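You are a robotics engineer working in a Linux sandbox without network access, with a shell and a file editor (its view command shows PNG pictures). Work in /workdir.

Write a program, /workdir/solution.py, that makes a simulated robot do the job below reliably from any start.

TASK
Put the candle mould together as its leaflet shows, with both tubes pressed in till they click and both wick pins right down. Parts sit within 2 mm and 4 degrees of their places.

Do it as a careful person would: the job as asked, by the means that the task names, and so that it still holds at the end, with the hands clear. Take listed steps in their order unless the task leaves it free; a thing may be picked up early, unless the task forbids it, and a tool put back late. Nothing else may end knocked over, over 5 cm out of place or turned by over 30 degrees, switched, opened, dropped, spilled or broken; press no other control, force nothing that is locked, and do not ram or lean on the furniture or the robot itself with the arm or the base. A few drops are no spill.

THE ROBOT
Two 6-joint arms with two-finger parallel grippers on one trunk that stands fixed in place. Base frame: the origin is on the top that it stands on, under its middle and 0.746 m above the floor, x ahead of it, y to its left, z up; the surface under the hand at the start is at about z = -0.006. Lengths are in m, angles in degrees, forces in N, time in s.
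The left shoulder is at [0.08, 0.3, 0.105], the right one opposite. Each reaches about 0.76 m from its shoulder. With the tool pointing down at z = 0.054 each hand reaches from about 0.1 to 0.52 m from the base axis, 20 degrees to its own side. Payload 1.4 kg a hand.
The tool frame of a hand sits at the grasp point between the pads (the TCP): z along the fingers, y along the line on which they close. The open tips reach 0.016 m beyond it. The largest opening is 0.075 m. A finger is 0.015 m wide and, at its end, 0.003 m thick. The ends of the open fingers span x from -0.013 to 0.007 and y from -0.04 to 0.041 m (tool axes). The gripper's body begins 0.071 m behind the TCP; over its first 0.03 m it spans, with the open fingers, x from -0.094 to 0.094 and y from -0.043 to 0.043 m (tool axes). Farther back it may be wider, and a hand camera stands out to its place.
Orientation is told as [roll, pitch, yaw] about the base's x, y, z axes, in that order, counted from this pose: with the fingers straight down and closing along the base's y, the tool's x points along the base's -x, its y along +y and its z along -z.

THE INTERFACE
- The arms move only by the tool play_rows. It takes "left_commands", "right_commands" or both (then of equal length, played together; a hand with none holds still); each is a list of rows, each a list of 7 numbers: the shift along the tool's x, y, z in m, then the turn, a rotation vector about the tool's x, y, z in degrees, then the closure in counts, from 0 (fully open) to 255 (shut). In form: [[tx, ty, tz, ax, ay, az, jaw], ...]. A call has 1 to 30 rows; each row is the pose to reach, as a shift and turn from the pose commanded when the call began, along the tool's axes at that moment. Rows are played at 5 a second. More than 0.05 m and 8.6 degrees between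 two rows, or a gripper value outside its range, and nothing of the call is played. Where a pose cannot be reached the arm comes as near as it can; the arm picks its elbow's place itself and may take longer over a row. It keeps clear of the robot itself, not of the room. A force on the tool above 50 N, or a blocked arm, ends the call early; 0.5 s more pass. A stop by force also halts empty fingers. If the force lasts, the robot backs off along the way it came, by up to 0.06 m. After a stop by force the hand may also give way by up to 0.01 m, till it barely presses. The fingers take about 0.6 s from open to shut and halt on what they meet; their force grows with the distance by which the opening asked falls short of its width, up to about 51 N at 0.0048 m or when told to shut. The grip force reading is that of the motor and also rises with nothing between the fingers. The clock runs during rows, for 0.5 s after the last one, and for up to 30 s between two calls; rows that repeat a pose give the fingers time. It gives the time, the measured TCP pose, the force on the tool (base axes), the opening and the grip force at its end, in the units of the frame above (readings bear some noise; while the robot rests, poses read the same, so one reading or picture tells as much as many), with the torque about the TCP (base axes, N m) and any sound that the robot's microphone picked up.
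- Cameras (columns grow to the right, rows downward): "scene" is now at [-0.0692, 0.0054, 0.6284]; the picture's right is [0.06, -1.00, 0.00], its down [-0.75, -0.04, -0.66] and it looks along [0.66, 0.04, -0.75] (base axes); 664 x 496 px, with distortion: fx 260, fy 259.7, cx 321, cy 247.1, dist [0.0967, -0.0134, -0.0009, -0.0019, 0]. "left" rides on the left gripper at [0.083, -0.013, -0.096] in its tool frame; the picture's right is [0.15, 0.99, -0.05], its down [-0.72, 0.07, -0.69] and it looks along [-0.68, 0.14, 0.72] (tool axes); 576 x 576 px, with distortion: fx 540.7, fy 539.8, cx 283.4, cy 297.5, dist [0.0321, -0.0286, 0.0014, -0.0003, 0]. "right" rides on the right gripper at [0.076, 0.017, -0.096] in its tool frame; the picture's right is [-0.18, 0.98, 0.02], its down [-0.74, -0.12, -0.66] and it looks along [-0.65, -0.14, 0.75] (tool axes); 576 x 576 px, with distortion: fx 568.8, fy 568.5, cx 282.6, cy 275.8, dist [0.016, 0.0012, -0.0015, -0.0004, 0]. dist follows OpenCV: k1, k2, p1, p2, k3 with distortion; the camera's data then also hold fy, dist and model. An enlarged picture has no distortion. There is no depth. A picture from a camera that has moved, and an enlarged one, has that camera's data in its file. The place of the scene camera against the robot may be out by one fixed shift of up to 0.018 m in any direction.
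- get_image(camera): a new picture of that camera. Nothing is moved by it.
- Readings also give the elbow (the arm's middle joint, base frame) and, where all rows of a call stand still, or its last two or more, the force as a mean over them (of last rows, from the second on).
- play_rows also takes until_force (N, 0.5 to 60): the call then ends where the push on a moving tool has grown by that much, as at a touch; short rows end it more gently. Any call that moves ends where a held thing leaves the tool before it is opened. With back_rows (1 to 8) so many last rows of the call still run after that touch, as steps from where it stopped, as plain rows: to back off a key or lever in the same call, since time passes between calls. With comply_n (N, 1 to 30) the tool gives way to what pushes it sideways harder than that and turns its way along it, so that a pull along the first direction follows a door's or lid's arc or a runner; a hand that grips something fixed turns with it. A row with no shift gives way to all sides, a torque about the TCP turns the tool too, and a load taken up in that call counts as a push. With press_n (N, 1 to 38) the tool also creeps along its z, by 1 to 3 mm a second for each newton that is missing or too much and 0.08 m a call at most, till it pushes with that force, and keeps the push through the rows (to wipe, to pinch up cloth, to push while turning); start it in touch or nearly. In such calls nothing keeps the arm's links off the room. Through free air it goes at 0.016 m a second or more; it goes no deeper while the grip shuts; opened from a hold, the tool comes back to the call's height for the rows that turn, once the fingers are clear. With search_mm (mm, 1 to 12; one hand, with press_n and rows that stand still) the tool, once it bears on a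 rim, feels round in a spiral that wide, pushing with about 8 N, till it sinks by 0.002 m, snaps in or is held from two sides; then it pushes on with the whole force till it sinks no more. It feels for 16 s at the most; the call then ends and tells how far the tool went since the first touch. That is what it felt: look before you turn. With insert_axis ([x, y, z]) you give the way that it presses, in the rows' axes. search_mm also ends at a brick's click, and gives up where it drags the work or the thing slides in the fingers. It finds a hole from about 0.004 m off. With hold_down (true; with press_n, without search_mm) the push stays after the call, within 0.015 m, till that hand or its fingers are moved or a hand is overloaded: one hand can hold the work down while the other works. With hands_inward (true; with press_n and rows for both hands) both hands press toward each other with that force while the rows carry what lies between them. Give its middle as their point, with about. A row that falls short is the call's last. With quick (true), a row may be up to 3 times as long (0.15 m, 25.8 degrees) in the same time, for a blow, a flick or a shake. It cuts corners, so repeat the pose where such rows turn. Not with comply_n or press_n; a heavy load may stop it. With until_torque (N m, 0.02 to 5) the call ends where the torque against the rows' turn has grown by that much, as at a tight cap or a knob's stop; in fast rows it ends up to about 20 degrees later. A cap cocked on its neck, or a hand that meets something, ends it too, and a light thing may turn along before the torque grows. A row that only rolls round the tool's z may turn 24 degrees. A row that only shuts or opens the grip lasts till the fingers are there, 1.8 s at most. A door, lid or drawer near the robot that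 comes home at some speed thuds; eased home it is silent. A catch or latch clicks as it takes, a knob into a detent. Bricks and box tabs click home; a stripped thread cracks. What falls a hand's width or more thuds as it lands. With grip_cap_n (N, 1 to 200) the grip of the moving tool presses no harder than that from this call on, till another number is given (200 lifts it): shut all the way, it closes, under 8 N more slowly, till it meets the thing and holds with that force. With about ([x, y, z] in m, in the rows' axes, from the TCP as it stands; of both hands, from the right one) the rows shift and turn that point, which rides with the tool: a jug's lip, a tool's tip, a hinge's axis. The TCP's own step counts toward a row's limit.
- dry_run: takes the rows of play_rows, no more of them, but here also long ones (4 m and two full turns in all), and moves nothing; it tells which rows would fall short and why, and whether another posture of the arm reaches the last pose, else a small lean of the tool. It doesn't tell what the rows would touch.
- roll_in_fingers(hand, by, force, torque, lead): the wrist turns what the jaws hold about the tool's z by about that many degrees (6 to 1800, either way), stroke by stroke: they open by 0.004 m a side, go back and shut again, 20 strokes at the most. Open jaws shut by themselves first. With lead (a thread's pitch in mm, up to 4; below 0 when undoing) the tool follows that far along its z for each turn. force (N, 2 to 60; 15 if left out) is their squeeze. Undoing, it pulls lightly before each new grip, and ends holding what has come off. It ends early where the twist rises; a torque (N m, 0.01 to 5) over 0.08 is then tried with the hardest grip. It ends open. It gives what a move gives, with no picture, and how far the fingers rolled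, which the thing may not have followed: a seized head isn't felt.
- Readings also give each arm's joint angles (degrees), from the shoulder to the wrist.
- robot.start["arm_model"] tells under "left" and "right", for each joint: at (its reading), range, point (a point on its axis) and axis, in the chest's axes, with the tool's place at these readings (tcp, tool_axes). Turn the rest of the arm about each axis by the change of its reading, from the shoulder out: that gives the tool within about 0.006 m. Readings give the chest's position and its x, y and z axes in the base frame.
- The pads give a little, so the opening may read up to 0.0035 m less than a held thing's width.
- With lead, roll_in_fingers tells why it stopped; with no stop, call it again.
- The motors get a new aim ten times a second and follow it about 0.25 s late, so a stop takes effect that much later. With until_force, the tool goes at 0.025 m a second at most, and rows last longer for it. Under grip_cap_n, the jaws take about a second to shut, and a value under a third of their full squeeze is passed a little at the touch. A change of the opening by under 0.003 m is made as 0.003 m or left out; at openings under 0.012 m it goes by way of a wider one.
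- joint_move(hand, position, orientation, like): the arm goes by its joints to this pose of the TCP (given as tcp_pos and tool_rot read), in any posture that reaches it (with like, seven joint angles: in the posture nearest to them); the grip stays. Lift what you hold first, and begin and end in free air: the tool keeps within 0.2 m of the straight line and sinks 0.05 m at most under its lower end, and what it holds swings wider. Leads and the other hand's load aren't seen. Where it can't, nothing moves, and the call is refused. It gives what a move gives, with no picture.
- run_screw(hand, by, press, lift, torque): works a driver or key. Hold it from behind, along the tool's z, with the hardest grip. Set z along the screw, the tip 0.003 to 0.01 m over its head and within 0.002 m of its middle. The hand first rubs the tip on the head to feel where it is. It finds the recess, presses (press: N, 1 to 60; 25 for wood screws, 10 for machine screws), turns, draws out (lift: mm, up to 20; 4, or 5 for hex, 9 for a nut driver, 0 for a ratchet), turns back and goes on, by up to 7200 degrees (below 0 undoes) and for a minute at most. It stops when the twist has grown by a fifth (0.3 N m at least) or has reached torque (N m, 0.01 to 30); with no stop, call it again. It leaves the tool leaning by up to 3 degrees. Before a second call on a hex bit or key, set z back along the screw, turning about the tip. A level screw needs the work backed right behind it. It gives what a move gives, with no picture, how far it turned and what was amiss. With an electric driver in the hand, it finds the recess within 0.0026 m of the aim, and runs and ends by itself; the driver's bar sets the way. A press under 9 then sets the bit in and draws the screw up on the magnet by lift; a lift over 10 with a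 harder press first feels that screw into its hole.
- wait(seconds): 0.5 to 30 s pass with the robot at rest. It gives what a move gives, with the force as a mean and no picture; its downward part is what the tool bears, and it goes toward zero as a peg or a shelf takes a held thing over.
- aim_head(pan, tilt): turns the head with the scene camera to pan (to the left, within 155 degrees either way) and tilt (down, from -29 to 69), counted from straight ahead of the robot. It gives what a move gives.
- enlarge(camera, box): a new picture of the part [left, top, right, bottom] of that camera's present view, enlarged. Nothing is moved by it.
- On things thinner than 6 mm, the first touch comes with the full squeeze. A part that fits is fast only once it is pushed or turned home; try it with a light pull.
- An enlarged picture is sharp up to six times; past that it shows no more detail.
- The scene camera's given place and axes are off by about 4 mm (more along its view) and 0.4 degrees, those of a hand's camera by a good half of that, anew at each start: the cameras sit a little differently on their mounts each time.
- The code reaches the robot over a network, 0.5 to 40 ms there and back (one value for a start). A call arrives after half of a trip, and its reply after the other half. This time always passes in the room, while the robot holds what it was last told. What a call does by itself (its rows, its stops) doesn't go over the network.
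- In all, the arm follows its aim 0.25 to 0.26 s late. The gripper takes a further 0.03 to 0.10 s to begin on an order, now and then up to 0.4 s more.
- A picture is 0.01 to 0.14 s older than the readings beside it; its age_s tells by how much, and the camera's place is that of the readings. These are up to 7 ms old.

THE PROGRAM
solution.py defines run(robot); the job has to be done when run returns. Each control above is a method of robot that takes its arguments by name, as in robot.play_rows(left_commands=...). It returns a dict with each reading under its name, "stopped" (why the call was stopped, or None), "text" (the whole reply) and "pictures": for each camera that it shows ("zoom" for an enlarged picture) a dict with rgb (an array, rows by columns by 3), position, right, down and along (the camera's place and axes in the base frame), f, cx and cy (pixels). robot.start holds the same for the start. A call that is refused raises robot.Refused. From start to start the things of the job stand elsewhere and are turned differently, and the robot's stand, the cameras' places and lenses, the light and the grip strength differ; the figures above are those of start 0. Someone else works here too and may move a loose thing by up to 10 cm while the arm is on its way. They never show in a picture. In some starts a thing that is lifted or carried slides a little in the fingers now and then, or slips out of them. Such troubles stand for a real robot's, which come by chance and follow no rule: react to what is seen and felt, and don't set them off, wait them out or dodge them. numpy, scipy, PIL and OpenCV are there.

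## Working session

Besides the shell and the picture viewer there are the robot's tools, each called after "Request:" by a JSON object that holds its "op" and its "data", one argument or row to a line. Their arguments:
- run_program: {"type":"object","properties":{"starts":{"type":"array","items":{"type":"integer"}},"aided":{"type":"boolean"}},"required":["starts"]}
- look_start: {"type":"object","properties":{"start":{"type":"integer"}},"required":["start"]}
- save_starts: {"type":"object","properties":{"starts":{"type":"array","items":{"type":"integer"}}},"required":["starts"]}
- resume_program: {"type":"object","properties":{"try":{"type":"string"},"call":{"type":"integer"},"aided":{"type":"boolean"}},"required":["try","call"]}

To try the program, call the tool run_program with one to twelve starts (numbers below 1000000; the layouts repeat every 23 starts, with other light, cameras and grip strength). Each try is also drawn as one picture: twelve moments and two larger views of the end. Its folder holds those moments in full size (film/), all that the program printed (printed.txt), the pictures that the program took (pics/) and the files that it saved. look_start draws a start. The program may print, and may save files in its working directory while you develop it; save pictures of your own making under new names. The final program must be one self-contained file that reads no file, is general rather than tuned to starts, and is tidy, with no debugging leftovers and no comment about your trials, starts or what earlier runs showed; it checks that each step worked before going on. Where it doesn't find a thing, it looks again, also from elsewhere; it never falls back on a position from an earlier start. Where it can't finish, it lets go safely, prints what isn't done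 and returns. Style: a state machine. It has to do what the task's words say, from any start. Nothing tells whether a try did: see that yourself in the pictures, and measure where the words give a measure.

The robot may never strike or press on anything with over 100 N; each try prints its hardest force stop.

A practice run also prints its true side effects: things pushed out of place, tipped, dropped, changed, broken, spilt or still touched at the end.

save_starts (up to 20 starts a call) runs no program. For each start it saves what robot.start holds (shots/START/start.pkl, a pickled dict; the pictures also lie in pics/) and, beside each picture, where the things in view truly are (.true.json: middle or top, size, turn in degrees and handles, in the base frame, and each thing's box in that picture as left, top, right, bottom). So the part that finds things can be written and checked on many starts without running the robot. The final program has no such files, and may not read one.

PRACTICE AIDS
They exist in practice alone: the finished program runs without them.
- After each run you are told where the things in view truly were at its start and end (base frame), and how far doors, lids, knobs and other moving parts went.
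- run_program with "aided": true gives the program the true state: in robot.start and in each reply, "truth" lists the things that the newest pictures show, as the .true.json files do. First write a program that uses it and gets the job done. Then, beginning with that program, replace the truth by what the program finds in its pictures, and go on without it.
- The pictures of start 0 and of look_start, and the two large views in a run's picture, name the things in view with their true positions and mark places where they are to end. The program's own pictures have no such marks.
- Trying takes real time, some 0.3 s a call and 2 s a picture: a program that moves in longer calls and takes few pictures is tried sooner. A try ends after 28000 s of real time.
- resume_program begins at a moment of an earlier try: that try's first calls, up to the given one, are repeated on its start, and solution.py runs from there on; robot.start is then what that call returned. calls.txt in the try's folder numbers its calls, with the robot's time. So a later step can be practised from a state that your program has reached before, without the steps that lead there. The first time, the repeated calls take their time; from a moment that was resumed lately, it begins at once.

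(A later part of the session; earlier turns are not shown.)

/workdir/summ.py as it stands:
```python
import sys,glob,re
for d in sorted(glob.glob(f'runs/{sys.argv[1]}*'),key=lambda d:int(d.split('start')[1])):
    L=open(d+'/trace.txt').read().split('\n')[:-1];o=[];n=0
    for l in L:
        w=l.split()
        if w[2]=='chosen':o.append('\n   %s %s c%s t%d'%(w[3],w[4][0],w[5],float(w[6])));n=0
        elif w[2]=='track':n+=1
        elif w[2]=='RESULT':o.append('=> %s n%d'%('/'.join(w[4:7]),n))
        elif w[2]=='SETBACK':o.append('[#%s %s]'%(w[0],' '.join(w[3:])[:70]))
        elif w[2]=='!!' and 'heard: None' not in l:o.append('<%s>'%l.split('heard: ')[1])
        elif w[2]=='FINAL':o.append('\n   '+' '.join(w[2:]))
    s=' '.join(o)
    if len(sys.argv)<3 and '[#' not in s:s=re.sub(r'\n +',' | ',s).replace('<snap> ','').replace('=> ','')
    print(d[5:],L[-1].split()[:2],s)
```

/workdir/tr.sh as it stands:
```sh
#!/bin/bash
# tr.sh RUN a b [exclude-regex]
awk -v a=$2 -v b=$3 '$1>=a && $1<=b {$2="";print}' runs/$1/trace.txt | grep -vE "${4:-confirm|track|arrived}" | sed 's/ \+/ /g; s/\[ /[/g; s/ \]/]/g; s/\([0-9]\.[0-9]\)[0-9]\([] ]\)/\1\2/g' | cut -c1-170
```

Request:
{"op": "run_program", "data": {
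  "starts": [97,100,101,102,103,104,105,106,107,109,110,112]
}}

```text
start 97: the program ran to its end; ended at 685 s after 429 calls; force stops 0; side effects: none; picture: runs/019_start97/film.png
truly, at the start (base frame, m): candle mould foot middle [0.27, 0.039, 0.012], turned -115.0 degrees; copper pouring pan middle [0.475, 0.189, 0.01], turned -83.0 degrees; wooden wick bridge middle [0.222, -0.083, 0.008], turned -10.0 degrees; wick pin middle [0.429, 0.037, 0.063], turned -77.0 degrees; wick pin middle [0.44, -0.006, 0.063], turned -77.0 degrees; tin mould tube middle [0.263, 0.172, 0.038], turned -51.0 degrees; tin mould tube middle [0.376, 0.195, 0.038], turned -116.0 degrees; blue steel anchor middle [0.411, -0.336, 0.034], turned -96.0 degrees; escape wheel middle [0.42, -0.251, 0.034], turned -96.0 degrees; small wheel middle [0.33, -0.329, 0.034], turned -96.0 degrees; minute wheel middle [0.339, -0.241, 0.034], turned -96.0 degrees; peg board middle [0.324, -0.284, 0.013], turned -96.0 degrees; great wheel middle [0.244, -0.276, 0.034], turned -96.0 degrees; clock back plate middle [0.26, -0.5, 0.059], turned -79.0 degrees; clockwork leaflet middle [0.565, -0.515, 0.13], turned -96.0 degrees; wick pin block middle [0.435, 0.016, 0.018], turned 13.0 degrees
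truly, at the end (base frame, m): candle mould foot middle [0.27, 0.039, 0.012], turned -115.0 degrees; copper pouring pan middle [0.269, 0.039, 0.095], turned -115.0 degrees; wooden wick bridge middle [0.27, 0.039, 0.102], turned 65.0 degrees; wick pin middle [0.284, 0.069, 0.072], turned -42.0 degrees; wick pin middle [0.256, 0.009, 0.072], turned -42.0 degrees; tin mould tube middle [0.256, 0.009, 0.052], turned -60.0 degrees; tin mould tube middle [0.284, 0.069, 0.052], turned -125.0 degrees; clock back plate middle [0.26, -0.5, 0.059], turned -79.0 degrees; small wheel middle [0.33, -0.329, 0.034], turned -96.0 degrees; great wheel middle [0.244, -0.276, 0.034], turned -96.0 degrees; blue steel anchor middle [0.411, -0.336, 0.034], turned -96.0 degrees; peg board middle [0.324, -0.284, 0.013], turned -96.0 degrees; minute wheel middle [0.339, -0.241, 0.034], turned -96.0 degrees; clock dial middle [0.332, -0.658, 0.004], turned -107.0 degrees; escape wheel middle [0.42, -0.251, 0.034], turned -96.0 degrees; clockwork leaflet middle [0.565, -0.515, 0.13], turned -96.0 degrees
The candle mould is put together.

start 100: the program ran to its end; ended at 892 s after 586 calls; force stops 0; side effects: none; picture: runs/019_start100/film.png
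truly, at the start (base frame, m): candle mould foot middle [0.26, 0.041, 0.013], turned -100.0 degrees; copper pouring pan middle [0.439, 0.19, 0.011], turned -86.0 degrees; wooden wick bridge middle [0.193, -0.071, 0.009], turned -43.0 degrees; wick pin middle [0.374, 0.029, 0.068], turned -81.0 degrees; wick pin middle [0.384, -0.021, 0.068], turned -81.0 degrees; tin mould tube middle [0.309, 0.198, 0.042], turned -109.0 degrees; tin mould tube middle [0.332, 0.264, 0.042], turned -126.0 degrees; escape wheel middle [0.376, -0.251, 0.035], turned -108.0 degrees; blue steel anchor middle [0.349, -0.334, 0.034], turned -108.0 degrees; minute wheel middle [0.297, -0.224, 0.035], turned -108.0 degrees; small wheel middle [0.27, -0.311, 0.035], turned -108.0 degrees; peg board middle [0.272, -0.264, 0.014], turned -108.0 degrees; great wheel middle [0.194, -0.239, 0.035], turned -108.0 degrees; clockwork leaflet middle [0.48, -0.533, 0.126], turned -102.0 degrees; clock back plate middle [0.232, -0.478, 0.062], turned -110.0 degrees; wick pin block middle [0.38, 0.003, 0.02], turned 9.0 degrees
truly, at the end (base frame, m): candle mould foot middle [0.26, 0.041, 0.013], turned -100.0 degrees; copper pouring pan middle [0.26, 0.042, 0.103], turned -100.0 degrees; wooden wick bridge middle [0.26, 0.041, 0.111], turned -100.0 degrees; wick pin middle [0.266, 0.076, 0.078], turned -60.0 degrees; wick pin middle [0.254, 0.006, 0.078], turned -21.0 degrees; tin mould tube middle [0.254, 0.006, 0.056], turned -158.0 degrees; tin mould tube middle [0.266, 0.076, 0.056], turned 170.0 degrees; clock back plate middle [0.232, -0.478, 0.062], turned -110.0 degrees; small wheel middle [0.27, -0.311, 0.035], turned -108.0 degrees; blue steel anchor middle [0.349, -0.334, 0.034],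 turned -108.0 degrees; clockwork leaflet middle [0.48, -0.533, 0.126], turned -102.0 degrees; peg board middle [0.272, -0.264, 0.014], turned -108.0 degrees; great wheel middle [0.194, -0.239, 0.035], turned -108.0 degrees; minute wheel middle [0.297, -0.224, 0.035], turned -108.0 degrees; escape wheel middle [0.376, -0.251, 0.035], turned -108.0 degrees; clock dial middle [0.224, -0.688, 0.004], turned -107.0 degrees
Setback in grasp: the left hand doesn't see the tube
Setback in inspect: a pin doesn't sit right
Setback in inspect: a pin doesn't sit right
The candle mould is put together.

start 101: the program ran to its end; ended at 717 s after 473 calls; force stops 0; side effects: none; picture: runs/019_start101/film.png
truly, at the start (base frame, m): candle mould foot middle [0.275, 0.089, 0.008], turned -67.0 degrees; copper pouring pan middle [0.398, 0.187, 0.006], turned -95.0 degrees; wooden wick bridge middle [0.259, -0.041, 0.004], turned 2.0 degrees; wick pin middle [0.441, -0.001, 0.062], turned -82.0 degrees; wick pin middle [0.438, -0.074, 0.062], turned -75.0 degrees; tin mould tube middle [0.263, 0.274, 0.036], turned -109.0 degrees; tin mould tube middle [0.328, 0.362, 0.036], turned -65.0 degrees; small wheel middle [0.381, -0.255, 0.033], turned -88.0 degrees; blue steel anchor middle [0.471, -0.249, 0.03], turned -88.0 degrees; peg board middle [0.367, -0.206, 0.01], turned -88.0 degrees; minute wheel middle [0.377, -0.156, 0.033], turned -88.0 degrees; clock back plate middle [0.375, -0.423, 0.052], turned -79.0 degrees; escape wheel middle [0.468, -0.155, 0.033], turned -88.0 degrees; great wheel middle [0.277, -0.209, 0.033], turned -88.0 degrees; candle mould leaflet middle [0.592, 0.156, 0.12], turned -88.0 degrees; clockwork leaflet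 middle [0.637, -0.402, 0.12], turned -88.0 degrees
truly, at the end (base frame, m): candle mould foot middle [0.275, 0.089, 0.008], turned -67.0 degrees; copper pouring pan middle [0.274, 0.09, 0.096], turned -67.0 degrees; wooden wick bridge middle [0.274, 0.089, 0.103], turned -67.0 degrees; wick pin middle [0.261, 0.121, 0.071], turned -116.0 degrees; wick pin middle [0.288, 0.057, 0.071], turned -112.0 degrees; tin mould tube middle [0.288, 0.057, 0.051], turned -145.0 degrees; tin mould tube middle [0.261, 0.121, 0.051], turned -148.0 degrees; clock back plate middle [0.375, -0.423, 0.052], turned -79.0 degrees; small wheel middle [0.381, -0.255, 0.033], turned -88.0 degrees; great wheel middle [0.277, -0.209, 0.033], turned -88.0 degrees; clock dial middle [0.424, -0.602, 0.0], turned -61.0 degrees; peg board middle [0.367, -0.206, 0.01], turned -88.0 degrees; blue steel anchor middle [0.471, -0.249, 0.03], turned -88.0 degrees; minute wheel middle [0.377, -0.156, 0.033], turned -88.0 degrees; clock front plate middle [0.41, -0.745, 0.016], turned -88.0 degrees; plate rest middle [0.41, -0.745, 0.001], turned -88.0 degrees
Setback in grasp: the left hand doesn't see the tube
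The candle mould is put together.

start 102: the program ran to its end; ended at 681 s after 445 calls; force stops 0; side effects: none; picture: runs/019_start102/film.png
truly, at the start (base frame, m): candle mould foot middle [0.25, 0.136, 0.007], turned -87.0 degrees; copper pouring pan middle [0.419, 0.243, 0.005], turned -75.0 degrees; wooden wick bridge middle [0.3, -0.054, 0.002], turned 2.0 degrees; wick pin middle [0.426, 0.12, 0.063], turned -103.0 degrees; wick pin middle [0.414, 0.068, 0.063], turned -103.0 degrees; tin mould tube middle [0.227, 0.267, 0.036], turned -91.0 degrees; tin mould tube middle [0.305, 0.297, 0.036], turned -56.0 degrees; blue steel anchor middle [0.389, -0.295, 0.029], turned -96.0 degrees; escape wheel middle [0.398, -0.2, 0.032], turned -96.0 degrees; small wheel middle [0.298, -0.288, 0.032], turned -96.0 degrees; minute wheel middle [0.308, -0.189, 0.032], turned -96.0 degrees; peg board middle [0.29, -0.237, 0.009], turned -96.0 degrees; clockwork leaflet middle [0.532, -0.468, 0.131], turned -96.0 degrees; wick pin block middle [0.42, 0.096, 0.014], turned -13.0 degrees; great wheel middle [0.2, -0.228, 0.032], turned -96.0 degrees; clock back plate middle [0.237, -0.438, 0.048], turned -93.0 degrees
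truly, at the end (base frame, m): candle mould foot middle [0.25, 0.136, 0.007], turned -87.0 degrees; copper pouring pan middle [0.249, 0.136, 0.098], turned -87.0 degrees; wooden wick bridge middle [0.25, 0.136, 0.105], turned -86.0 degrees; wick pin middle [0.248, 0.172, 0.072], turned -160.0 degrees; wick pin middle [0.252, 0.101, 0.073], turned -141.0 degrees; tin mould tube middle [0.252, 0.1, 0.051], turned -135.0 degrees; tin mould tube middle [0.248, 0.172, 0.051], turned -69.0 degrees; clock back plate middle [0.237, -0.438, 0.048], turned -93.0 degrees; small wheel middle [0.298, -0.288, 0.032], turned -96.0 degrees; blue steel anchor middle [0.389, -0.295, 0.029], turned -96.0 degrees; clock dial middle [0.297, -0.634, -0.001], turned -88.0 degrees; great wheel middle [0.2, -0.228, 0.032], turned -96.0 degrees; clockwork leaflet middle [0.532, -0.468, 0.131], turned -96.0 degrees; peg board middle [0.29, -0.237, 0.009], turned -96.0 degrees; minute wheel middle [0.308, -0.189, 0.032], turned -96.0 degrees; escape wheel middle [0.398, -0.2, 0.032], turned -96.0 degrees
The candle mould is put together.

start 103: the program ran to its end; ended at 664 s after 419 calls; force stops 0; side effects: none; picture: runs/019_start103/film.png
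truly, at the start (base frame, m): candle mould foot middle [0.296, 0.094, 0.012], turned -99.0 degrees; copper pouring pan middle [0.423, 0.154, 0.01], turned -84.0 degrees; wooden wick bridge middle [0.243, -0.059, 0.008], turned -19.0 degrees; wick pin middle [0.444, -0.014, 0.069], turned -102.0 degrees; wick pin middle [0.435, -0.063, 0.069], turned -102.0 degrees; tin mould tube middle [0.281, 0.229, 0.042], turned -81.0 degrees; tin mould tube middle [0.346, 0.249, 0.042], turned -68.0 degrees; blue steel anchor middle [0.393, -0.321, 0.035], turned -99.0 degrees; escape wheel middle [0.407, -0.237, 0.033], turned -99.0 degrees; small wheel middle [0.314, -0.31, 0.033], turned -99.0 degrees; minute wheel middle [0.328, -0.223, 0.033], turned -99.0 degrees; peg board middle [0.309, -0.265, 0.013], turned -99.0 degrees; great wheel middle [0.23, -0.252, 0.033], turned -99.0 degrees; clock back plate middle [0.297, -0.476, 0.055], turned -89.0 degrees; clockwork leaflet middle [0.537, -0.509, 0.129], turned -99.0 degrees; wick pin block middle [0.44, -0.039, 0.02], turned -13.0 degrees
truly, at the end (base frame, m): candle mould foot middle [0.296, 0.094, 0.012], turned -99.0 degrees; copper pouring pan middle [0.296, 0.093, 0.104], turned -101.0 degrees; wooden wick bridge middle [0.297, 0.093, 0.112], turned -100.0 degrees; wick pin middle [0.302, 0.13, 0.079], turned -113.0 degrees; wick pin middle [0.29, 0.058, 0.079], turned -84.0 degrees; tin mould tube middle [0.29, 0.058, 0.057], turned -129.0 degrees; tin mould tube middle [0.302, 0.13, 0.057], turned -72.0 degrees; clock back plate middle [0.297, -0.476, 0.055], turned -89.0 degrees; small wheel middle [0.314, -0.31, 0.033], turned -99.0 degrees; blue steel anchor middle [0.393, -0.321, 0.035], turned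 -99.0 degrees; great wheel middle [0.23, -0.252, 0.033], turned -99.0 degrees; peg board middle [0.309, -0.265, 0.013], turned -99.0 degrees; minute wheel middle [0.328, -0.223, 0.033], turned -99.0 degrees; clockwork leaflet middle [0.537, -0.509, 0.129], turned -99.0 degrees; escape wheel middle [0.407, -0.237, 0.033], turned -99.0 degrees; clock dial middle [0.318, -0.689, 0.004], turned -106.0 degrees
The candle mould is put together.

start 104: the program ran to its end; ended at 714 s after 443 calls; force stops 0; side effects: none; picture: runs/019_start104/film.png
truly, at the start (base frame, m): candle mould foot middle [0.308, 0.014, 0.005], turned -100.0 degrees; copper pouring pan middle [0.431, 0.185, 0.003], turned -98.0 degrees; wooden wick bridge middle [0.229, -0.089, 0.001], turned -36.0 degrees; wick pin middle [0.422, 0.014, 0.057], turned -70.0 degrees; wick pin middle [0.439, -0.031, 0.057], turned -70.0 degrees; tin mould tube middle [0.217, 0.108, 0.032], turned -99.0 degrees; tin mould tube middle [0.332, 0.149, 0.032], turned -143.0 degrees; escape wheel middle [0.371, -0.285, 0.03], turned -103.0 degrees; blue steel anchor middle [0.349, -0.373, 0.029], turned -103.0 degrees; minute wheel middle [0.287, -0.263, 0.03], turned -103.0 degrees; small wheel middle [0.265, -0.355, 0.03], turned -103.0 degrees; peg board middle [0.264, -0.306, 0.008], turned -103.0 degrees; great wheel middle [0.181, -0.286, 0.03], turned -103.0 degrees; clockwork leaflet middle [0.473, -0.565, 0.129], turned -103.0 degrees; candle mould leaflet middle [0.594, -0.058, 0.129], turned -102.0 degrees; clock back plate middle [0.215, -0.516, 0.052], turned -112.0 degrees
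truly, at the end (base frame, m): candle mould foot middle [0.308, 0.014, 0.005], turned -100.0 degrees; copper pouring pan middle [0.307, 0.013, 0.089], turned -100.0 degrees; wooden wick bridge middle [0.308, 0.014, 0.096], turned -100.0 degrees; wick pin middle [0.302, -0.019, 0.065], turned -2.0 degrees; wick pin middle [0.313, 0.046, 0.066], turned -35.0 degrees; tin mould tube middle [0.302, -0.018, 0.046], turned -128.0 degrees; tin mould tube middle [0.313, 0.047, 0.046], turned -148.0 degrees; small wheel middle [0.265, -0.355, 0.03], turned -103.0 degrees; clock back plate middle [0.215, -0.516, 0.052], turned -112.0 degrees; blue steel anchor middle [0.349, -0.373, 0.029], turned -103.0 degrees; peg board middle [0.264, -0.306, 0.008], turned -103.0 degrees; great wheel middle [0.181, -0.286, 0.03], turned -103.0 degrees; minute wheel middle [0.287, -0.263, 0.03], turned -103.0 degrees; clockwork leaflet middle [0.473, -0.565, 0.129], turned -103.0 degrees; escape wheel middle [0.371, -0.285, 0.03], turned -103.0 degrees; clock dial middle [0.242, -0.721, -0.002], turned -106.0 degrees
Setback in grasp: the left hand doesn't see the bridge
The candle mould is put together.

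start 105: the program ran to its end; ended at 675 s after 436 calls; force stops 0; side effects: none; picture: runs/019_start105/film.png
truly, at the start (base frame, m): candle mould foot middle [0.236, 0.112, 0.011], turned -94.0 degrees; copper pouring pan middle [0.398, 0.259, 0.009], turned -82.0 degrees; wooden wick bridge middle [0.17, -0.068, 0.007], turned -38.0 degrees; wick pin middle [0.344, 0.105, 0.065], turned -85.0 degrees; wick pin middle [0.348, 0.055, 0.065], turned -85.0 degrees; tin mould tube middle [0.308, 0.231, 0.039], turned -81.0 degrees; tin mould tube middle [0.224, 0.233, 0.039], turned -98.0 degrees; blue steel anchor middle [0.393, -0.286, 0.036], turned -93.0 degrees; small wheel middle [0.307, -0.283, 0.035], turned -93.0 degrees; escape wheel middle [0.399, -0.196, 0.035], turned -93.0 degrees; minute wheel middle [0.313, -0.189, 0.035], turned -93.0 degrees; peg board middle [0.298, -0.235, 0.013], turned -93.0 degrees; clockwork leaflet middle [0.544, -0.455, 0.127], turned -94.0 degrees; clock back plate middle [0.287, -0.45, 0.053], turned -94.0 degrees; great wheel middle [0.212, -0.23, 0.035], turned -93.0 degrees; candle mould leaflet middle [0.569, 0.129, 0.127], turned -92.0 degrees
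truly, at the end (base frame, m): candle mould foot middle [0.236, 0.112, 0.011], turned -94.0 degrees; copper pouring pan middle [0.236, 0.112, 0.098], turned -94.0 degrees; wooden wick bridge middle [0.236, 0.112, 0.106], turned -94.0 degrees; wick pin middle [0.239, 0.146, 0.074], turned -149.0 degrees; wick pin middle [0.234, 0.077, 0.074], turned -164.0 degrees; tin mould tube middle [0.239, 0.146, 0.053], turned -82.0 degrees; tin mould tube middle [0.234, 0.077, 0.053], turned -160.0 degrees; clock back plate middle [0.287, -0.45, 0.053], turned -94.0 degrees; small wheel middle [0.307, -0.283, 0.035], turned -93.0 degrees; blue steel anchor middle [0.393, -0.286, 0.036], turned -93.0 degrees; clock dial middle [0.307, -0.64, 0.003], turned -48.0 degrees; great wheel middle [0.212, -0.23, 0.035], turned -93.0 degrees; clockwork leaflet middle [0.544, -0.455, 0.127], turned -94.0 degrees; peg board middle [0.298, -0.235, 0.013], turned -93.0 degrees; minute wheel middle [0.313, -0.189, 0.035], turned -93.0 degrees; escape wheel middle [0.399, -0.196, 0.035], turned -93.0 degrees
The candle mould is put together.

start 106: the program ran to its end; ended at 703 s after 457 calls; force stops 0; side effects: none; picture: runs/019_start106/film.png
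truly, at the start (base frame, m): candle mould foot middle [0.261, 0.03, 0.011], turned -94.0 degrees; copper pouring pan middle [0.424, 0.122, 0.009], turned -97.0 degrees; wooden wick bridge middle [0.164, -0.124, 0.007], turned 25.0 degrees; wick pin middle [0.418, -0.013, 0.06], turned -110.0 degrees; wick pin middle [0.402, -0.057, 0.06], turned -110.0 degrees; tin mould tube middle [0.24, 0.182, 0.036], turned -70.0 degrees; tin mould tube middle [0.299, 0.187, 0.036], turned -101.0 degrees; escape wheel middle [0.374, -0.273, 0.037], turned -101.0 degrees; blue steel anchor middle [0.356, -0.364, 0.036], turned -101.0 degrees; minute wheel middle [0.287, -0.255, 0.037], turned -101.0 degrees; small wheel middle [0.27, -0.35, 0.037], turned -101.0 degrees; peg board middle [0.266, -0.3, 0.014], turned -101.0 degrees; great wheel middle [0.18, -0.284, 0.037], turned -101.0 degrees; clockwork leaflet middle [0.487, -0.554, 0.122], turned -99.0 degrees; wick pin block middle [0.412, -0.034, 0.017], turned -20.0 degrees; clock back plate middle [0.232, -0.509, 0.06], turned -110.0 degrees
truly, at the end (base frame, m): candle mould foot middle [0.261, 0.03, 0.011], turned -94.0 degrees; copper pouring pan middle [0.261, 0.03, 0.091], turned -94.0 degrees; wooden wick bridge middle [0.262, 0.03, 0.097], turned 86.0 degrees; wick pin middle [0.264, 0.062, 0.069], turned -172.0 degrees; wick pin middle [0.259, -0.002, 0.069], turned -41.0 degrees; tin mould tube middle [0.259, -0.001, 0.049], turned -103.0 degrees; tin mould tube middle [0.264, 0.062, 0.049], turned -121.0 degrees; small wheel middle [0.27, -0.35, 0.037], turned -101.0 degrees; clock back plate middle [0.232, -0.509, 0.06], turned -110.0 degrees; blue steel anchor middle [0.356, -0.364, 0.036], turned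 -101.0 degrees; great wheel middle [0.18, -0.284, 0.037], turned -101.0 degrees; peg board middle [0.266, -0.3, 0.014], turned -101.0 degrees; minute wheel middle [0.287, -0.255, 0.037], turned -101.0 degrees; escape wheel middle [0.374, -0.273, 0.037], turned -101.0 degrees; clockwork leaflet middle [0.487, -0.554, 0.122], turned -99.0 degrees; clock dial middle [0.252, -0.707, 0.004], turned -79.0 degrees
Setback in grasp: the left hand doesn't see the tube
The candle mould is put together.

start 107: the program ran to its end; ended at 706 s after 454 calls; force stops 0; side effects: none; picture: runs/019_start107/film.png
truly, at the start (base frame, m): candle mould foot middle [0.298, 0.062, 0.005], turned -94.0 degrees; copper pouring pan middle [0.405, 0.219, 0.003], turned -75.0 degrees; wooden wick bridge middle [0.16, -0.068, 0.001], turned -17.0 degrees; wick pin middle [0.423, 0.074, 0.054], turned -120.0 degrees; wick pin middle [0.402, 0.036, 0.054], turned -120.0 degrees; tin mould tube middle [0.194, 0.082, 0.03], turned -110.0 degrees; tin mould tube middle [0.316, 0.291, 0.03], turned -116.0 degrees; blue steel anchor middle [0.425, -0.299, 0.032], turned -90.0 degrees; small wheel middle [0.335, -0.301, 0.032], turned -90.0 degrees; escape wheel middle [0.426, -0.203, 0.032], turned -90.0 degrees; minute wheel middle [0.335, -0.201, 0.032], turned -90.0 degrees; peg board middle [0.322, -0.251, 0.008], turned -90.0 degrees; great wheel middle [0.232, -0.25, 0.032], turned -90.0 degrees; clock back plate middle [0.301, -0.464, 0.054], turned -80.0 degrees; clockwork leaflet middle [0.585, -0.456, 0.115], turned -90.0 degrees; candle mould leaflet middle [0.576, 0.121, 0.115], turned -90.0 degrees
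truly, at the end (base frame, m): candle mould foot middle [0.298, 0.062, 0.005], turned -94.0 degrees; copper pouring pan middle [0.298, 0.062, 0.085], turned -94.0 degrees; wooden wick bridge middle [0.298, 0.062, 0.092], turned -94.0 degrees; wick pin middle [0.301, 0.094, 0.063], turned 162.0 degrees; wick pin middle [0.296, 0.03, 0.063], turned -64.0 degrees; tin mould tube middle [0.296, 0.03, 0.044], turned -112.0 degrees; tin mould tube middle [0.301, 0.094, 0.044], turned -133.0 degrees; clock back plate middle [0.301, -0.464, 0.054], turned -80.0 degrees; small wheel middle [0.335, -0.301, 0.032], turned -90.0 degrees; great wheel middle [0.232, -0.25, 0.032], turned -90.0 degrees; blue steel anchor middle [0.425, -0.299, 0.032], turned -90.0 degrees; peg board middle [0.322, -0.251, 0.008], turned -90.0 degrees; minute wheel middle [0.335, -0.201, 0.032], turned -90.0 degrees; clock dial middle [0.409, -0.662, -0.002], turned -127.0 degrees; escape wheel middle [0.426, -0.203, 0.032], turned -90.0 degrees; clockwork leaflet middle [0.585, -0.456, 0.115], turned -90.0 degrees
Setback in grasp: the left hand doesn't see the pan
The candle mould is put together.

start 109: the program ran to its end; ended at 652 s after 411 calls; force stops 0; side effects: none; picture: runs/019_start109/film.png
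truly, at the start (base frame, m): candle mould foot middle [0.303, 0.093, 0.006], turned -116.0 degrees; copper pouring pan middle [0.391, 0.237, 0.004], turned -57.0 degrees; wooden wick bridge middle [0.154, 0.113, 0.002], turned 18.0 degrees; wick pin middle [0.412, 0.051, 0.056], turned -91.0 degrees; wick pin middle [0.413, 0.008, 0.056], turned -91.0 degrees; tin mould tube middle [0.262, 0.214, 0.032], turned -71.0 degrees; tin mould tube middle [0.254, 0.343, 0.032], turned -143.0 degrees; blue steel anchor middle [0.405, -0.273, 0.03], turned -93.0 degrees; small wheel middle [0.32, -0.271, 0.031], turned -93.0 degrees; escape wheel middle [0.41, -0.183, 0.031], turned -93.0 degrees; peg board middle [0.31, -0.223, 0.009], turned -93.0 degrees; minute wheel middle [0.325, -0.177, 0.031], turned -93.0 degrees; great wheel middle [0.226, -0.219, 0.031], turned -93.0 degrees; clockwork leaflet middle [0.564, -0.441, 0.12], turned -93.0 degrees; clock back plate middle [0.286, -0.447, 0.058], turned -83.0 degrees; candle mould leaflet middle [0.572, 0.11, 0.12], turned -93.0 degrees
truly, at the end (base frame, m): candle mould foot middle [0.303, 0.093, 0.006], turned -116.0 degrees; copper pouring pan middle [0.303, 0.094, 0.087], turned -116.0 degrees; wooden wick bridge middle [0.304, 0.094, 0.094], turned -116.0 degrees; wick pin middle [0.318, 0.122, 0.065], turned -101.0 degrees; wick pin middle [0.289, 0.065, 0.065], turned -42.0 degrees; tin mould tube middle [0.317, 0.122, 0.045], turned -84.0 degrees; tin mould tube middle [0.289, 0.065, 0.045], turned 143.0 degrees; clock back plate middle [0.286, -0.447, 0.058], turned -83.0 degrees; small wheel middle [0.32, -0.271, 0.031], turned -93.0 degrees; great wheel middle [0.226, -0.219, 0.031], turned -93.0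 degrees; blue steel anchor middle [0.405, -0.273, 0.03], turned -93.0 degrees; clock dial middle [0.372, -0.637, 0.0], turned -84.0 degrees; peg board middle [0.31, -0.223, 0.009], turned -93.0 degrees; minute wheel middle [0.325, -0.177, 0.031], turned -93.0 degrees; clockwork leaflet middle [0.564, -0.441, 0.12], turned -93.0 degrees; escape wheel middle [0.41, -0.183, 0.031], turned -93.0 degrees
The candle mould is put together.

start 110: the program ran to its end; ended at 627 s after 407 calls; force stops 0; side effects: none; picture: runs/019_start110/film.png
truly, at the start (base frame, m): candle mould foot middle [0.294, 0.144, 0.007], turned -92.0 degrees; copper pouring pan middle [0.426, 0.204, 0.005], turned -112.0 degrees; wooden wick bridge middle [0.274, -0.039, 0.003], turned 6.0 degrees; wick pin middle [0.417, 0.073, 0.057], turned -103.0 degrees; wick pin middle [0.406, 0.027, 0.057], turned -103.0 degrees; tin mould tube middle [0.299, 0.261, 0.033], turned -81.0 degrees; tin mould tube middle [0.222, 0.284, 0.033], turned -90.0 degrees; small wheel middle [0.38, -0.27, 0.032], turned -88.0 degrees; blue steel anchor middle [0.466, -0.265, 0.033], turned -88.0 degrees; peg board middle [0.366, -0.223, 0.01], turned -88.0 degrees; minute wheel middle [0.377, -0.176, 0.032], turned -88.0 degrees; escape wheel middle [0.463, -0.174, 0.032], turned -88.0 degrees; great wheel middle [0.281, -0.226, 0.032], turned -88.0 degrees; clock back plate middle [0.309, -0.435, 0.053], turned -98.0 degrees; candle mould leaflet middle [0.611, 0.163, 0.131], turned -86.0 degrees; wick pin block middle [0.41, 0.051, 0.014], turned -13.0 degrees
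truly, at the end (base frame, m): candle mould foot middle [0.294, 0.144, 0.007], turned -92.0 degrees; copper pouring pan middle [0.293, 0.144, 0.089], turned 88.0 degrees; wooden wick bridge middle [0.294, 0.144, 0.096], turned -92.0 degrees; wick pin middle [0.294, 0.176, 0.066], turned -88.0 degrees; wick pin middle [0.293, 0.112, 0.066], turned -150.0 degrees; tin mould tube middle [0.295, 0.177, 0.047], turned -93.0 degrees; tin mould tube middle [0.293, 0.112, 0.047], turned -136.0 degrees; clock back plate middle [0.309, -0.435, 0.053], turned -98.0 degrees; small wheel middle [0.38, -0.27, 0.032], turned -88.0 degrees; great wheel middle [0.281, -0.226, 0.032], turned -88.0 degrees; clock dial middle [0.439, -0.619, 0.0], turned -67.0 degrees; blue steel anchor middle [0.466, -0.265, 0.033], turned -88.0 degrees; peg board middle [0.366, -0.223, 0.01], turned -88.0 degrees; minute wheel middle [0.377, -0.176, 0.032], turned -88.0 degrees; clockwork leaflet middle [0.637, -0.418, 0.131], turned -88.0 degrees; escape wheel middle [0.463, -0.174, 0.032], turned -88.0 degrees
The candle mould is put together.

start 112: the program ran to its end; ended at 677 s after 443 calls; force stops 0; side effects: none; picture: runs/019_start112/film.png
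truly, at the start (base frame, m): candle mould foot middle [0.345, 0.043, 0.01], turned -97.0 degrees; copper pouring pan middle [0.437, 0.207, 0.008], turned -116.0 degrees; wooden wick bridge middle [0.177, -0.035, 0.006], turned 33.0 degrees; wick pin middle [0.47, 0.111, 0.059], turned -107.0 degrees; wick pin middle [0.456, 0.066, 0.059], turned -107.0 degrees; tin mould tube middle [0.341, 0.197, 0.036], turned -82.0 degrees; tin mould tube middle [0.271, 0.167, 0.036], turned -87.0 degrees; blue steel anchor middle [0.424, -0.299, 0.034], turned -95.0 degrees; small wheel middle [0.335, -0.293, 0.036], turned -95.0 degrees; escape wheel middle [0.433, -0.206, 0.036], turned -95.0 degrees; minute wheel middle [0.344, -0.196, 0.036], turned -95.0 degrees; peg board middle [0.327, -0.244, 0.014], turned -95.0 degrees; great wheel middle [0.239, -0.236, 0.036], turned -95.0 degrees; clock back plate middle [0.276, -0.448, 0.054], turned -86.0 degrees; wick pin block middle [0.465, 0.09, 0.017], turned -17.0 degrees; clockwork leaflet middle [0.572, -0.471, 0.138], turned -95.0 degrees
truly, at the end (base frame, m): candle mould foot middle [0.345, 0.043, 0.01], turned -97.0 degrees; copper pouring pan middle [0.345, 0.043, 0.09], turned 83.0 degrees; wooden wick bridge middle [0.346, 0.044, 0.097], turned 83.0 degrees; wick pin middle [0.349, 0.075, 0.068], turned -54.0 degrees; wick pin middle [0.342, 0.012, 0.068], turned -53.0 degrees; tin mould tube middle [0.349, 0.075, 0.049], turned -88.0 degrees; tin mould tube middle [0.342, 0.012, 0.049], turned -139.0 degrees; clock back plate middle [0.276, -0.448, 0.054], turned -86.0 degrees; small wheel middle [0.335, -0.293, 0.036], turned -95.0 degrees; clock dial middle [0.313, -0.635, 0.003], turned -104.0 degrees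; great wheel middle [0.239, -0.236, 0.036], turned -95.0 degrees; blue steel anchor middle [0.424, -0.299, 0.034], turned -95.0 degrees; peg board middle [0.327, -0.244, 0.014], turned -95.0 degrees; minute wheel middle [0.344, -0.196, 0.036], turned -95.0 degrees; clockwork leaflet middle [0.572, -0.471, 0.138], turned -95.0 degrees; escape wheel middle [0.433, -0.206, 0.036], turned -95.0 degrees
The candle mould is put together.
```

```bash
cd /workdir && python3 summ.py 019 | cut -c1-520; ls runs/019_start100 | head -20
```

```text
019_start97 ['429', '1157']  | tube l c2.03 t8 0.04/0.20/0.08 n5  | tube l c2.50 t8 0.20/0.04/0.08 n4  | pan l c4.46 t8 0.51/0.07/0.17 n6  | bridge r c5.23 t16 0.31/0.61/0.43 n5  | pin r c5.08 t26 0.57/-0.32/0.23 n10  | pin r c5.12 t32 0.21/-0.53/0.45 n12  | FINAL [tube 0.05 0.20 0.04] [tube 0.19 0.04 0.11] [pan 0.52 0.21 0.11] [bridge 0.32 0.53 0.48] [pin 0.17 -0.42 0.59] [pin 0.21 -0.53 0.45]
019_start100 ['586', '1558'] 
   tube l c2.31 t0 <snap> => 0.30/-0.08/0.08 n7 
   tube l c2.31 t8 [#124 the left hand doesn't see the tube] 
   tube l c2.35 t8 <snap> => 0.35/-0.13/0.07 n4 
   pan l c3.94 t8 => 0.60/-0.24/0.33 n5 
   bridge l c5.11 t8 => 0.64/0.40/0.59 n10 
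   pin r c5.64 t32 => 0.59/0.27/0.43 n10 
   pin! r c3.61 t26 => 0.85/0.23/0.46 n5 [#420 a pin doesn't sit right] 
   pin! l c3.75 t26 => 0.47/-0.74/0.65 n9 [#487 a pin doesn't sit right] 
   pin r c6.00 t38 => 0.37/-0.25/0.52 n12 
   FINAL [tube 0.32 -0.08 0.11] [tube 0.35 -0.13 0.14] [pan 1.09 -0.05 0.24] [bridge 0.60 0.28 0.26] [pin 0.62 -0.02 0.68] [pin 0.37 -0.25 0.51]
019_start101 ['473', '1216'] 
   tube l c1.77 t0 [#57 the left hand doesn't see the tube] 
   tube l c1.97 t0 <snap> => 0.16/0.10/0.00 n5 
   tube l c2.11 t8 <snap> => 0.32/-0.33/0.15 n4 
   pan l c3.75 t8 => 0.66/-0.07/0.11 n6 
   bridge l c4.50 t8 => 0.30/0.29/0.63 n8 
   pin l c5.23 t32 => 0.33/-0.76/0.70 n11 
   pin l c5.43 t32 => 0.18/-0.47/1.00 n11 
   FINAL [tube 0.16 0.10 0.03] [tube 0.32 -0.33 0.12] [pan 0.57 -0.19 0.40] [bridge 0.40 0.34 0.48] [pin 0.20 -0.30 0.76] [pin 0.19 -0.47 1.00]
019_start102 ['445', '1146']  | tube l c1.71 t0 0.06/0.23/0.07 n4  | tube l c1.87 t0 0.05/0.05/0.13 n4  | pan l c3.52 t0 0.23/-0.03/0.18 n6  | bridge l c3.95 t0 0.40/0.59/0.23 n6  | pin l c5.35 t26 0.34/-0.32/0.24 n10  | pin l c5.65 t32 0.36/-0.80/0.36 n13  | FINAL [tube 0.06 0.23 0.01] [tube 0.04 0.05 0.08] [pan 0.15 0.31 0.07] [bridge 0.15 0.80 0.26] [pin 0.11 -0.64 0.75] [pin 0.35 -0.80 0.35]
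019_start103 ['419', '1071']  | tube l c1.77 t0 0.13/0.19/0.04 n5  | tube l c2.09 t0 0.14/0.11/0.05 n4  | pan l c3.55 t0 0.35/-0.04/0.12 n4  | bridge l c4.23 t0 0.35/0.51/0.20 n5  | pin l c5.84 t32 0.04/-0.40/0.30 n10  | pin l c5.47 t32 0.32/-0.77/0.26 n10  | FINAL [tube 0.15 0.19 0.08] [tube 0.15 0.11 0.11] [pan 1.28 0.06 1.02] [bridge 1.34 0.62 0.88] [pin 0.21 -0.36 0.62] [pin 0.32 -0.77 0.26]
019_start104 ['443', '1248'] 
   tube l c1.88 t0 <snap> => 0.18/0.00/0.08 n4 
   tube l c2.44 t8 <snap> => 0.09/0.03/0.11 n4 
   pan l c3.81 t0 => 0.22/-0.10/0.13 n6 
   bridge l c4.80 t8 [#216 the left hand doesn't see the bridge] 
   bridge l c4.91 t16 => 1.06/0.39/0.14 n5 
   pin l c5.37 t26 => 1.09/-0.87/0.28 n13 
   pin r c5.35 t32 => 0.86/-0.60/0.23 n9 
   FINAL [tube 0.19 0.00 0.11] [tube 0.10 0.03 0.13] [pan 0.61 0.09 0.13] [bridge 0.88 0.54 0.20] [pin 0.43 -0.39 0.62] [pin 0.85 -0.60 0.22]
019_start105 ['436', '1126']  | tube l c1.81 t0 0.17/0.28/0.11 n4  | tube l c2.12 t0 0.16/0.00/0.16 n5  | pan l c3.56 t0 0.57/-0.01/0.29 n5  | bridge l c4.40 t0 0.89/0.63/1.06 n8  | pin l c5.58 t32 0.67/-0.60/0.25 n11  | pin l c5.71 t32 0.85/-0.91/0.05 n12  | FINAL [tube 0.19 0.28 0.07] [tube 0.17 0.00 0.16] [pan 0.60 0.31 0.15] [bridge 0.21 0.81 0.32] [pin 0.10 -0.44 0.30] [pin 0.85 -0.91 0.05]
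019_start106 ['457', '1207'] 
   tube l c1.70 t0 <snap> => 0.13/0.21/0.09 n5 
   tube l c2.07 t0 [#112 the left hand doesn't see the tube] 
   tube l c2.05 t0 <snap> => 0.16/0.03/0.13 n4 
   pan l c3.57 t0 => 0.63/0.04/0.26 n5 
   bridge l c5.95 t0 => 0.60/0.50/0.49 n5 
   pin l c5.10 t26 => 0.58/-0.11/0.11 n13 
   pin r c5.05 t26 => 0.75/-0.38/0.09 n11 
   FINAL [tube 0.15 0.21 0.17] [tube 0.16 0.03 0.18] [pan 0.56 0.25 0.14] [bridge 1.09 0.60 0.24] [pin 0.32 -0.20 1.09] [pin 0.75 -0.38 0.09]
019_start107 ['454', '1173'] 
   tube l c1.75 t0 <snap> => 0.22/0.26/0.09 n5 
   tube l c2.03 t0 <snap> => 0.22/0.00/0.02 n5 
   pan l c3.46 t0 [#170 the left hand doesn't see the pan] 
   pan l c3.99 t0 => 0.26/-0.05/0.17 n4 
   bridge l c4.87 t0 => 0.15/0.50/0.33 n7 
   pin r c5.42 t32 => 0.23/-0.04/0.56 n13 
   pin l c5.49 t26 => 0.67/-0.51/0.14 n9 
   FINAL [tube 0.24 0.26 0.05] [tube 0.23 0.00 0.12] [pan 0.25 0.31 0.20] [bridge 0.29 0.67 0.15] [pin 0.56 -0.44 0.33] [pin 0.67 -0.51 0.14]
019_start109 ['411', '1154']  | tube l c1.72 t0 0.19/0.12/0.08 n4  | tube l c2.21 t0 0.12/0.08/0.08 n4  | pan l c3.77 t0 0.61/-0.03/0.23 n4  | bridge l c6.28 t0 0.29/0.40/0.62 n5  | pin r c5.65 t32 1.09/-0.08/0.12 n12  | pin l c5.87 t26 0.53/-0.57/0.09 n10  | FINAL [tube 0.18 0.12 0.06] [tube 0.12 0.08 0.02] [pan 0.87 0.17 0.38] [bridge 1.09 0.59 0.37] [pin 1.05 -0.35 0.92] [pin 0.53 -0.57 0.09]
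019_start110 ['407', '1089']  | tube l c1.68 t0 0.19/0.17/0.07 n4  | tube l c1.92 t0 0.18/0.06/0.14 n4  | pan l c3.81 t0 0.50/-0.01/0.32 n7  | bridge l c4.80 t0 0.58/0.40/0.56 n6  | pin l c5.45 t26 0.55/-0.82/0.15 n10  | pin l c5.50 t26 0.16/-0.50/0.29 n9  | FINAL [tube 0.20 0.17 0.12] [tube 0.19 0.06 0.14] [pan 0.25 0.24 0.15] [bridge 0.64 0.49 0.12] [pin 0.20 -0.26 0.81] [pin 0.16 -0.50 0.29]
019_start112 ['443', '1109']  | tube l c2.01 t8 0.15/0.28/0.10 n6  | tube l c2.30 t8 0.04/-0.08/0.07 n5  | pan l c3.95 t8 0.56/-0.06/0.17 n5  | bridge r c5.36 t16 0.34/0.57/0.35 n7  | pin r c5.31 t32 0.60/0.03/0.11 n10  | pin r c5.55 t38 0.14/-0.27/0.19 n9  | FINAL [tube 0.17 0.28 0.10] [tube 0.05 -0.08 0.17] [pan 0.28 0.06 0.43] [bridge 0.23 0.83 0.53] [pin 0.43 -0.72 0.39] [pin 0.14 -0.27 0.19]
calls.txt
film
film.png
log.pkl
pics
printed.txt
solution.py
states.pkl
texts.txt
trace.txt
```

```bash
cd /workdir && ./tr.sh 019_start100 335 492 "arrived|register|expect|nudge|glance|travel|slide" | head -120
```

```text
338 track pin 0.6 [0.6 0.6 0.5] [96 128 75] <108>
338 misfit pin [0.3 0.6] 80.1 [0.3 -0.6 0.] F [0. 0.8 4.8]
345 track pin 0.6 [0.5 0.6 0.6] [53 94 94] <109>
345 misfit pin [0.5 0.7] 51.6 [1.0 -0.4 -0.] F [-0.5 0.8 3.7]
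352 track pin 0.6 [0.4 0.6 0.6] [19 57 68] <110>
352 misfit pin [0.7 0.8] 23.9 [0.6 0.0 0.] F [0.1 2. 4.8]
355 == press
356 push 6 [-0.5 -0.8 6.5] [0.3 0.5 -0.7] [0.1 0.0 -0.] 13.90
357 push 10 [1.6 0.9 10.3] [0.1 0.2 -1.0] [-0.0 -0.1 0.] 13.90
360 track pin 0.5 [0. 0.6 0.4] [0 32 52] <111>
360 misfit pin [0.6 0.5] 0.1 [-0.0 -0.1 -0.] F [1.6 0.9 10.3]
361 push 14 [0.1 -0.4 13.6] [-1.1 -0.1 -1.3] [-0.3 -0.0 0.1] 13.90
364 track pin 0.5 [0. 0.6 0.4] [0 32 59] <112>
364 misfit pin [0.6 0.3] 0.2 [-0.4 -0.0 0.] F [0.1 -0.4 13.6]
365 push 18 [-0.4 -0.6 16.7] [-0.7 -1.5 -2.2] [-0.7 0.0 0.0] 13.90
368 track pin 0.5 [0. 0.6 0.4] [0 32 51] <113>
368 misfit pin [0.6 0.1] 0.2 [-0.8 0.0 0.] F [-0.4 -0.6 16.7]
369 push 22 [0.6 -0.8 19.4] [-1.7 -2.9 -4.5] [-1.0 0.2 0.1] 14.30
369 == release
375 == inspect
378 track pin 0.6 [0. 0.7 0.6] [0 73 82] <114>
378 misfit pin [0.5 0.0] 0.2 [0.4 0.1 -0.] F [0.4 -1. 1.]
378 RESULT pin 0.5 0.2 0.43
378 == survey
382 confirm foot 0.8 [254.0 35.2 0.3] 0.2 [0.8 0.7 0.7 0.8 0.9 0.2] [259 59 59 430 286 77] <115>
383 confirm block 0.8 [374.7 -0.8 -0.0] 0.0 [0.8] [157] <116>
384 confirm pin 0.8 [366.5 25.3 5.9] 0.5 [0.8] [154] <117>
385 confirm pin 0.7 [243.8 -0.4 16.2] 2.4 [0.7] [79] <118>
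385 == choose
385 chosen pin! right 3.6 26.0 [-34.0 0 14.5] [-3.3 -0.9 125.9]
385 == approach
387 == grasp
388 sight 0.8 0 [2.0 1.3] <119>
390 sight 0.8 0 [1.4 0.3] <120>
392 sight 0.8 0 [0.5 0.0] <121>
392 off [0.0 0.0 -0.2] [0.4 -0.3 -0.2]
393 gripped 13.9 15.3 58.8
393 post [29.2 -54.7 151.4 34.6 61.2 -92.9]
395 == press
396 push 6 [0.3 1.2 6.7] [-0.9 -0.5 -1.0] [0.0 0.7 0.2] 14.30
397 push 10 [-0.1 -0.6 8.4] [-1.4 -0.7 -1.5] [-0.0 0.4 0.0] 14.30
400 track pin 0.5 [0. 0.6 0.4] [0 34 66] <122>
400 misfit pin [-0.6 -1.0] 0.2 [-0.0 0.4 -0.] F [-0.1 -0.6 8.4]
401 push 14 [-1.1 -1. 13.2] [-1.5 -1.1 -2.2] [-0.3 0.5 0.] 14.30
404 track pin 0.5 [0. 0.6 0.4] [0 34 65] <123>
404 misfit pin [-0.6 -0.9] 0.2 [-0.3 0.4 -0.] F [-1.1 -1. 13.2]
405 push 18 [-0.6 -0.6 16.7] [-1.7 -2.2 -2.5] [-0.7 0.6 0.0] 14.30
408 track pin 0.5 [0. 0.6 0.4] [0 34 65] <124>
408 misfit pin [-0.6 -1.] 0.2 [-0.7 0.5 -0.] F [-0.6 -0.6 16.7]
409 push 22 [-0.3 -1. 19.7] [-1.6 -3.0 -3.9] [-0.9 0.7 -0.1] 14.30
412 track pin 0.4 [0. 0.6 0.4] [0 34 65] <125>
412 misfit pin [-0.6 -0.9] 0.2 [-0.8 0.6 -0.] F [-0.3 -1. 19.7]
412 == release
417 == inspect
420 track pin 0.7 [0. 0.8 0.6] [2 74 82] <126>
420 misfit pin [-0.5 -0.6] 0.2 [0.3 0.3 -0.] F [-0.8 -0.8 -0.3]
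420 RESULT pin 0.8 0.2 0.46
420 SETBACK a pin doesn't sit right
420 == recover
424 == survey
428 confirm foot 0.8 [254.0 35.2 0.3] 0.2 [0.8 0.7 0.7 0.8 0.8 0.2] [258 60 59 429 286 78] <127>
429 confirm block 0.7 [374.6 -0.8 -0.0] 0.0 [0.7] [159] <128>
430 confirm pin 0.8 [366.7 25.2 5.8] 0.5 [0.8] [154] <129>
431 confirm pin 0.7 [242.1 0.7 16.1] 2.6 [0.7] [80] <130>
431 == choose
431 chosen pin! left 3.7 26.0 [-34.0 0 14.5] [-0.9 3.3 125.9]
431 == approach
433 == grasp
434 sight 0.7 0 [2.5 1.2] <131>
436 sight 0.7 0 [3.1 1.1] <132>
438 sight 0.7 0 [1.1 0.3] <133>
438 off [2.1 0.2 -0.6] [-0.3 -0.3 -0.1]
440 sight 0.7 0 [0.7 0.2] <134>
440 off [1.1 -0.1 -0.8] [-0.3 -0.6 -0.]
441 gripped 13.9 15.3 59.0
441 post [16.0 -21.4 122.2 59.0 39.9 -75.0]
443 == press
444 push 6 [1.8 0.2 6.2] [-1.7 0.7 -0.1] [-0.0 0.7 0.] 13.90
445 push 10 [0.5 0.5 10.6] [-2.1 0.7 -0.5] [0.0 0.6 -0.0] 13.90
448 track pin 0.5 [0.2 0.6 0.5] [27 43 16] <135>
448 misfit pin [-1.4 0.9] -0.7 [-0.0 0.6 0.] F [0.5 0.5 10.6]
448 == centre
452 track pin 0.4 [0.2 0.6 0.5] [33 42 17] <136>
452 misfit pin [-1.3 0.8] -0.6 [-0.1 0.6 0.] F [-0.4 1.9 0.2]
453 urge [0.4 -0.2 0.] [-0.0 -0.1 0.2 -0.2 0.0 -0.0]
456 track pin 0.5 [0.2 0.6 0.5] [32 42 19] <137>
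456 misfit pin [-1.2 0.8] -0.6 [-0.1 0.5 0.] F [-1.3 1.1 0.]
457 urge [0.9 -0.5 0.] [-0.2 0.1 -0.0 -0.0 0. 0.]
460 track pin 0.5 [0.3 0.6 0.5] [38 42 19] <138>
460 misfit pin [-1.2 0.7] -0.5 [-0.0 0.5 0.] F [-0.5 1.8 -0.1]
461 urge [1.3 -0.8 0.] [-0.1 0.1 -0.2 0.0 0.0 0.0]
464 track pin 0.4 [0.2 0.6 0.5] [36 42 20] <139>
464 misfit pin [-1.1 0.6] -0.5 [0.0 0.5 -0.] F [0.4 2.1 -0.3]
465 urge [1.7 -1.0 0.] [-0.1 0.1 -0.1 0.0 -0.0 -0.0]
468 track pin 0.4 [0.2 0.6 0.5] [36 42 20] <140>
468 misfit pin [-1.0 0.5] -0.5 [0.0 0.4 0.] F [-0.5 1.3 0.]
469 urge [2.1 -1.2 0.] [-0.2 0.0 -0.0 -0.1 0. -0.0]
472 track pin 0.4 [0.2 0.6 0.5] [37 42 21] <141>
472 misfit pin [-1.0 0.5] -0.5 [0.0 0.3 -0.] F [-0.2 1.4 -1.1]
473 urge [2.4 -1.4 0.] [-0.2 0.1 -0.1 -0.1 -0. -0.0]
476 track pin 0.4 [0.3 0.6 0.5] [38 42 21] <142>
476 misfit pin [-0.9 0.5] -0.5 [0.0 0.3 0.] F [-0.8 1. -0.3]
477 urge [2.8 -1.6 0.] [-0.2 0.1 -0.1 -0.1 0.1 0.0]
480 == release
484 == inspect
487 track pin 0.5 [0.3 0.7 0.7] [76 74 64] <143>
487 misfit pin [-0.2 0.3] -0.7 [0.2 0.6 0.] F [-0.3 1.7 -0.6]
487 RESULT pin 0.4 -0.7 0.65
487 SETBACK a pin doesn't sit right
487 == recover
491 == survey
```

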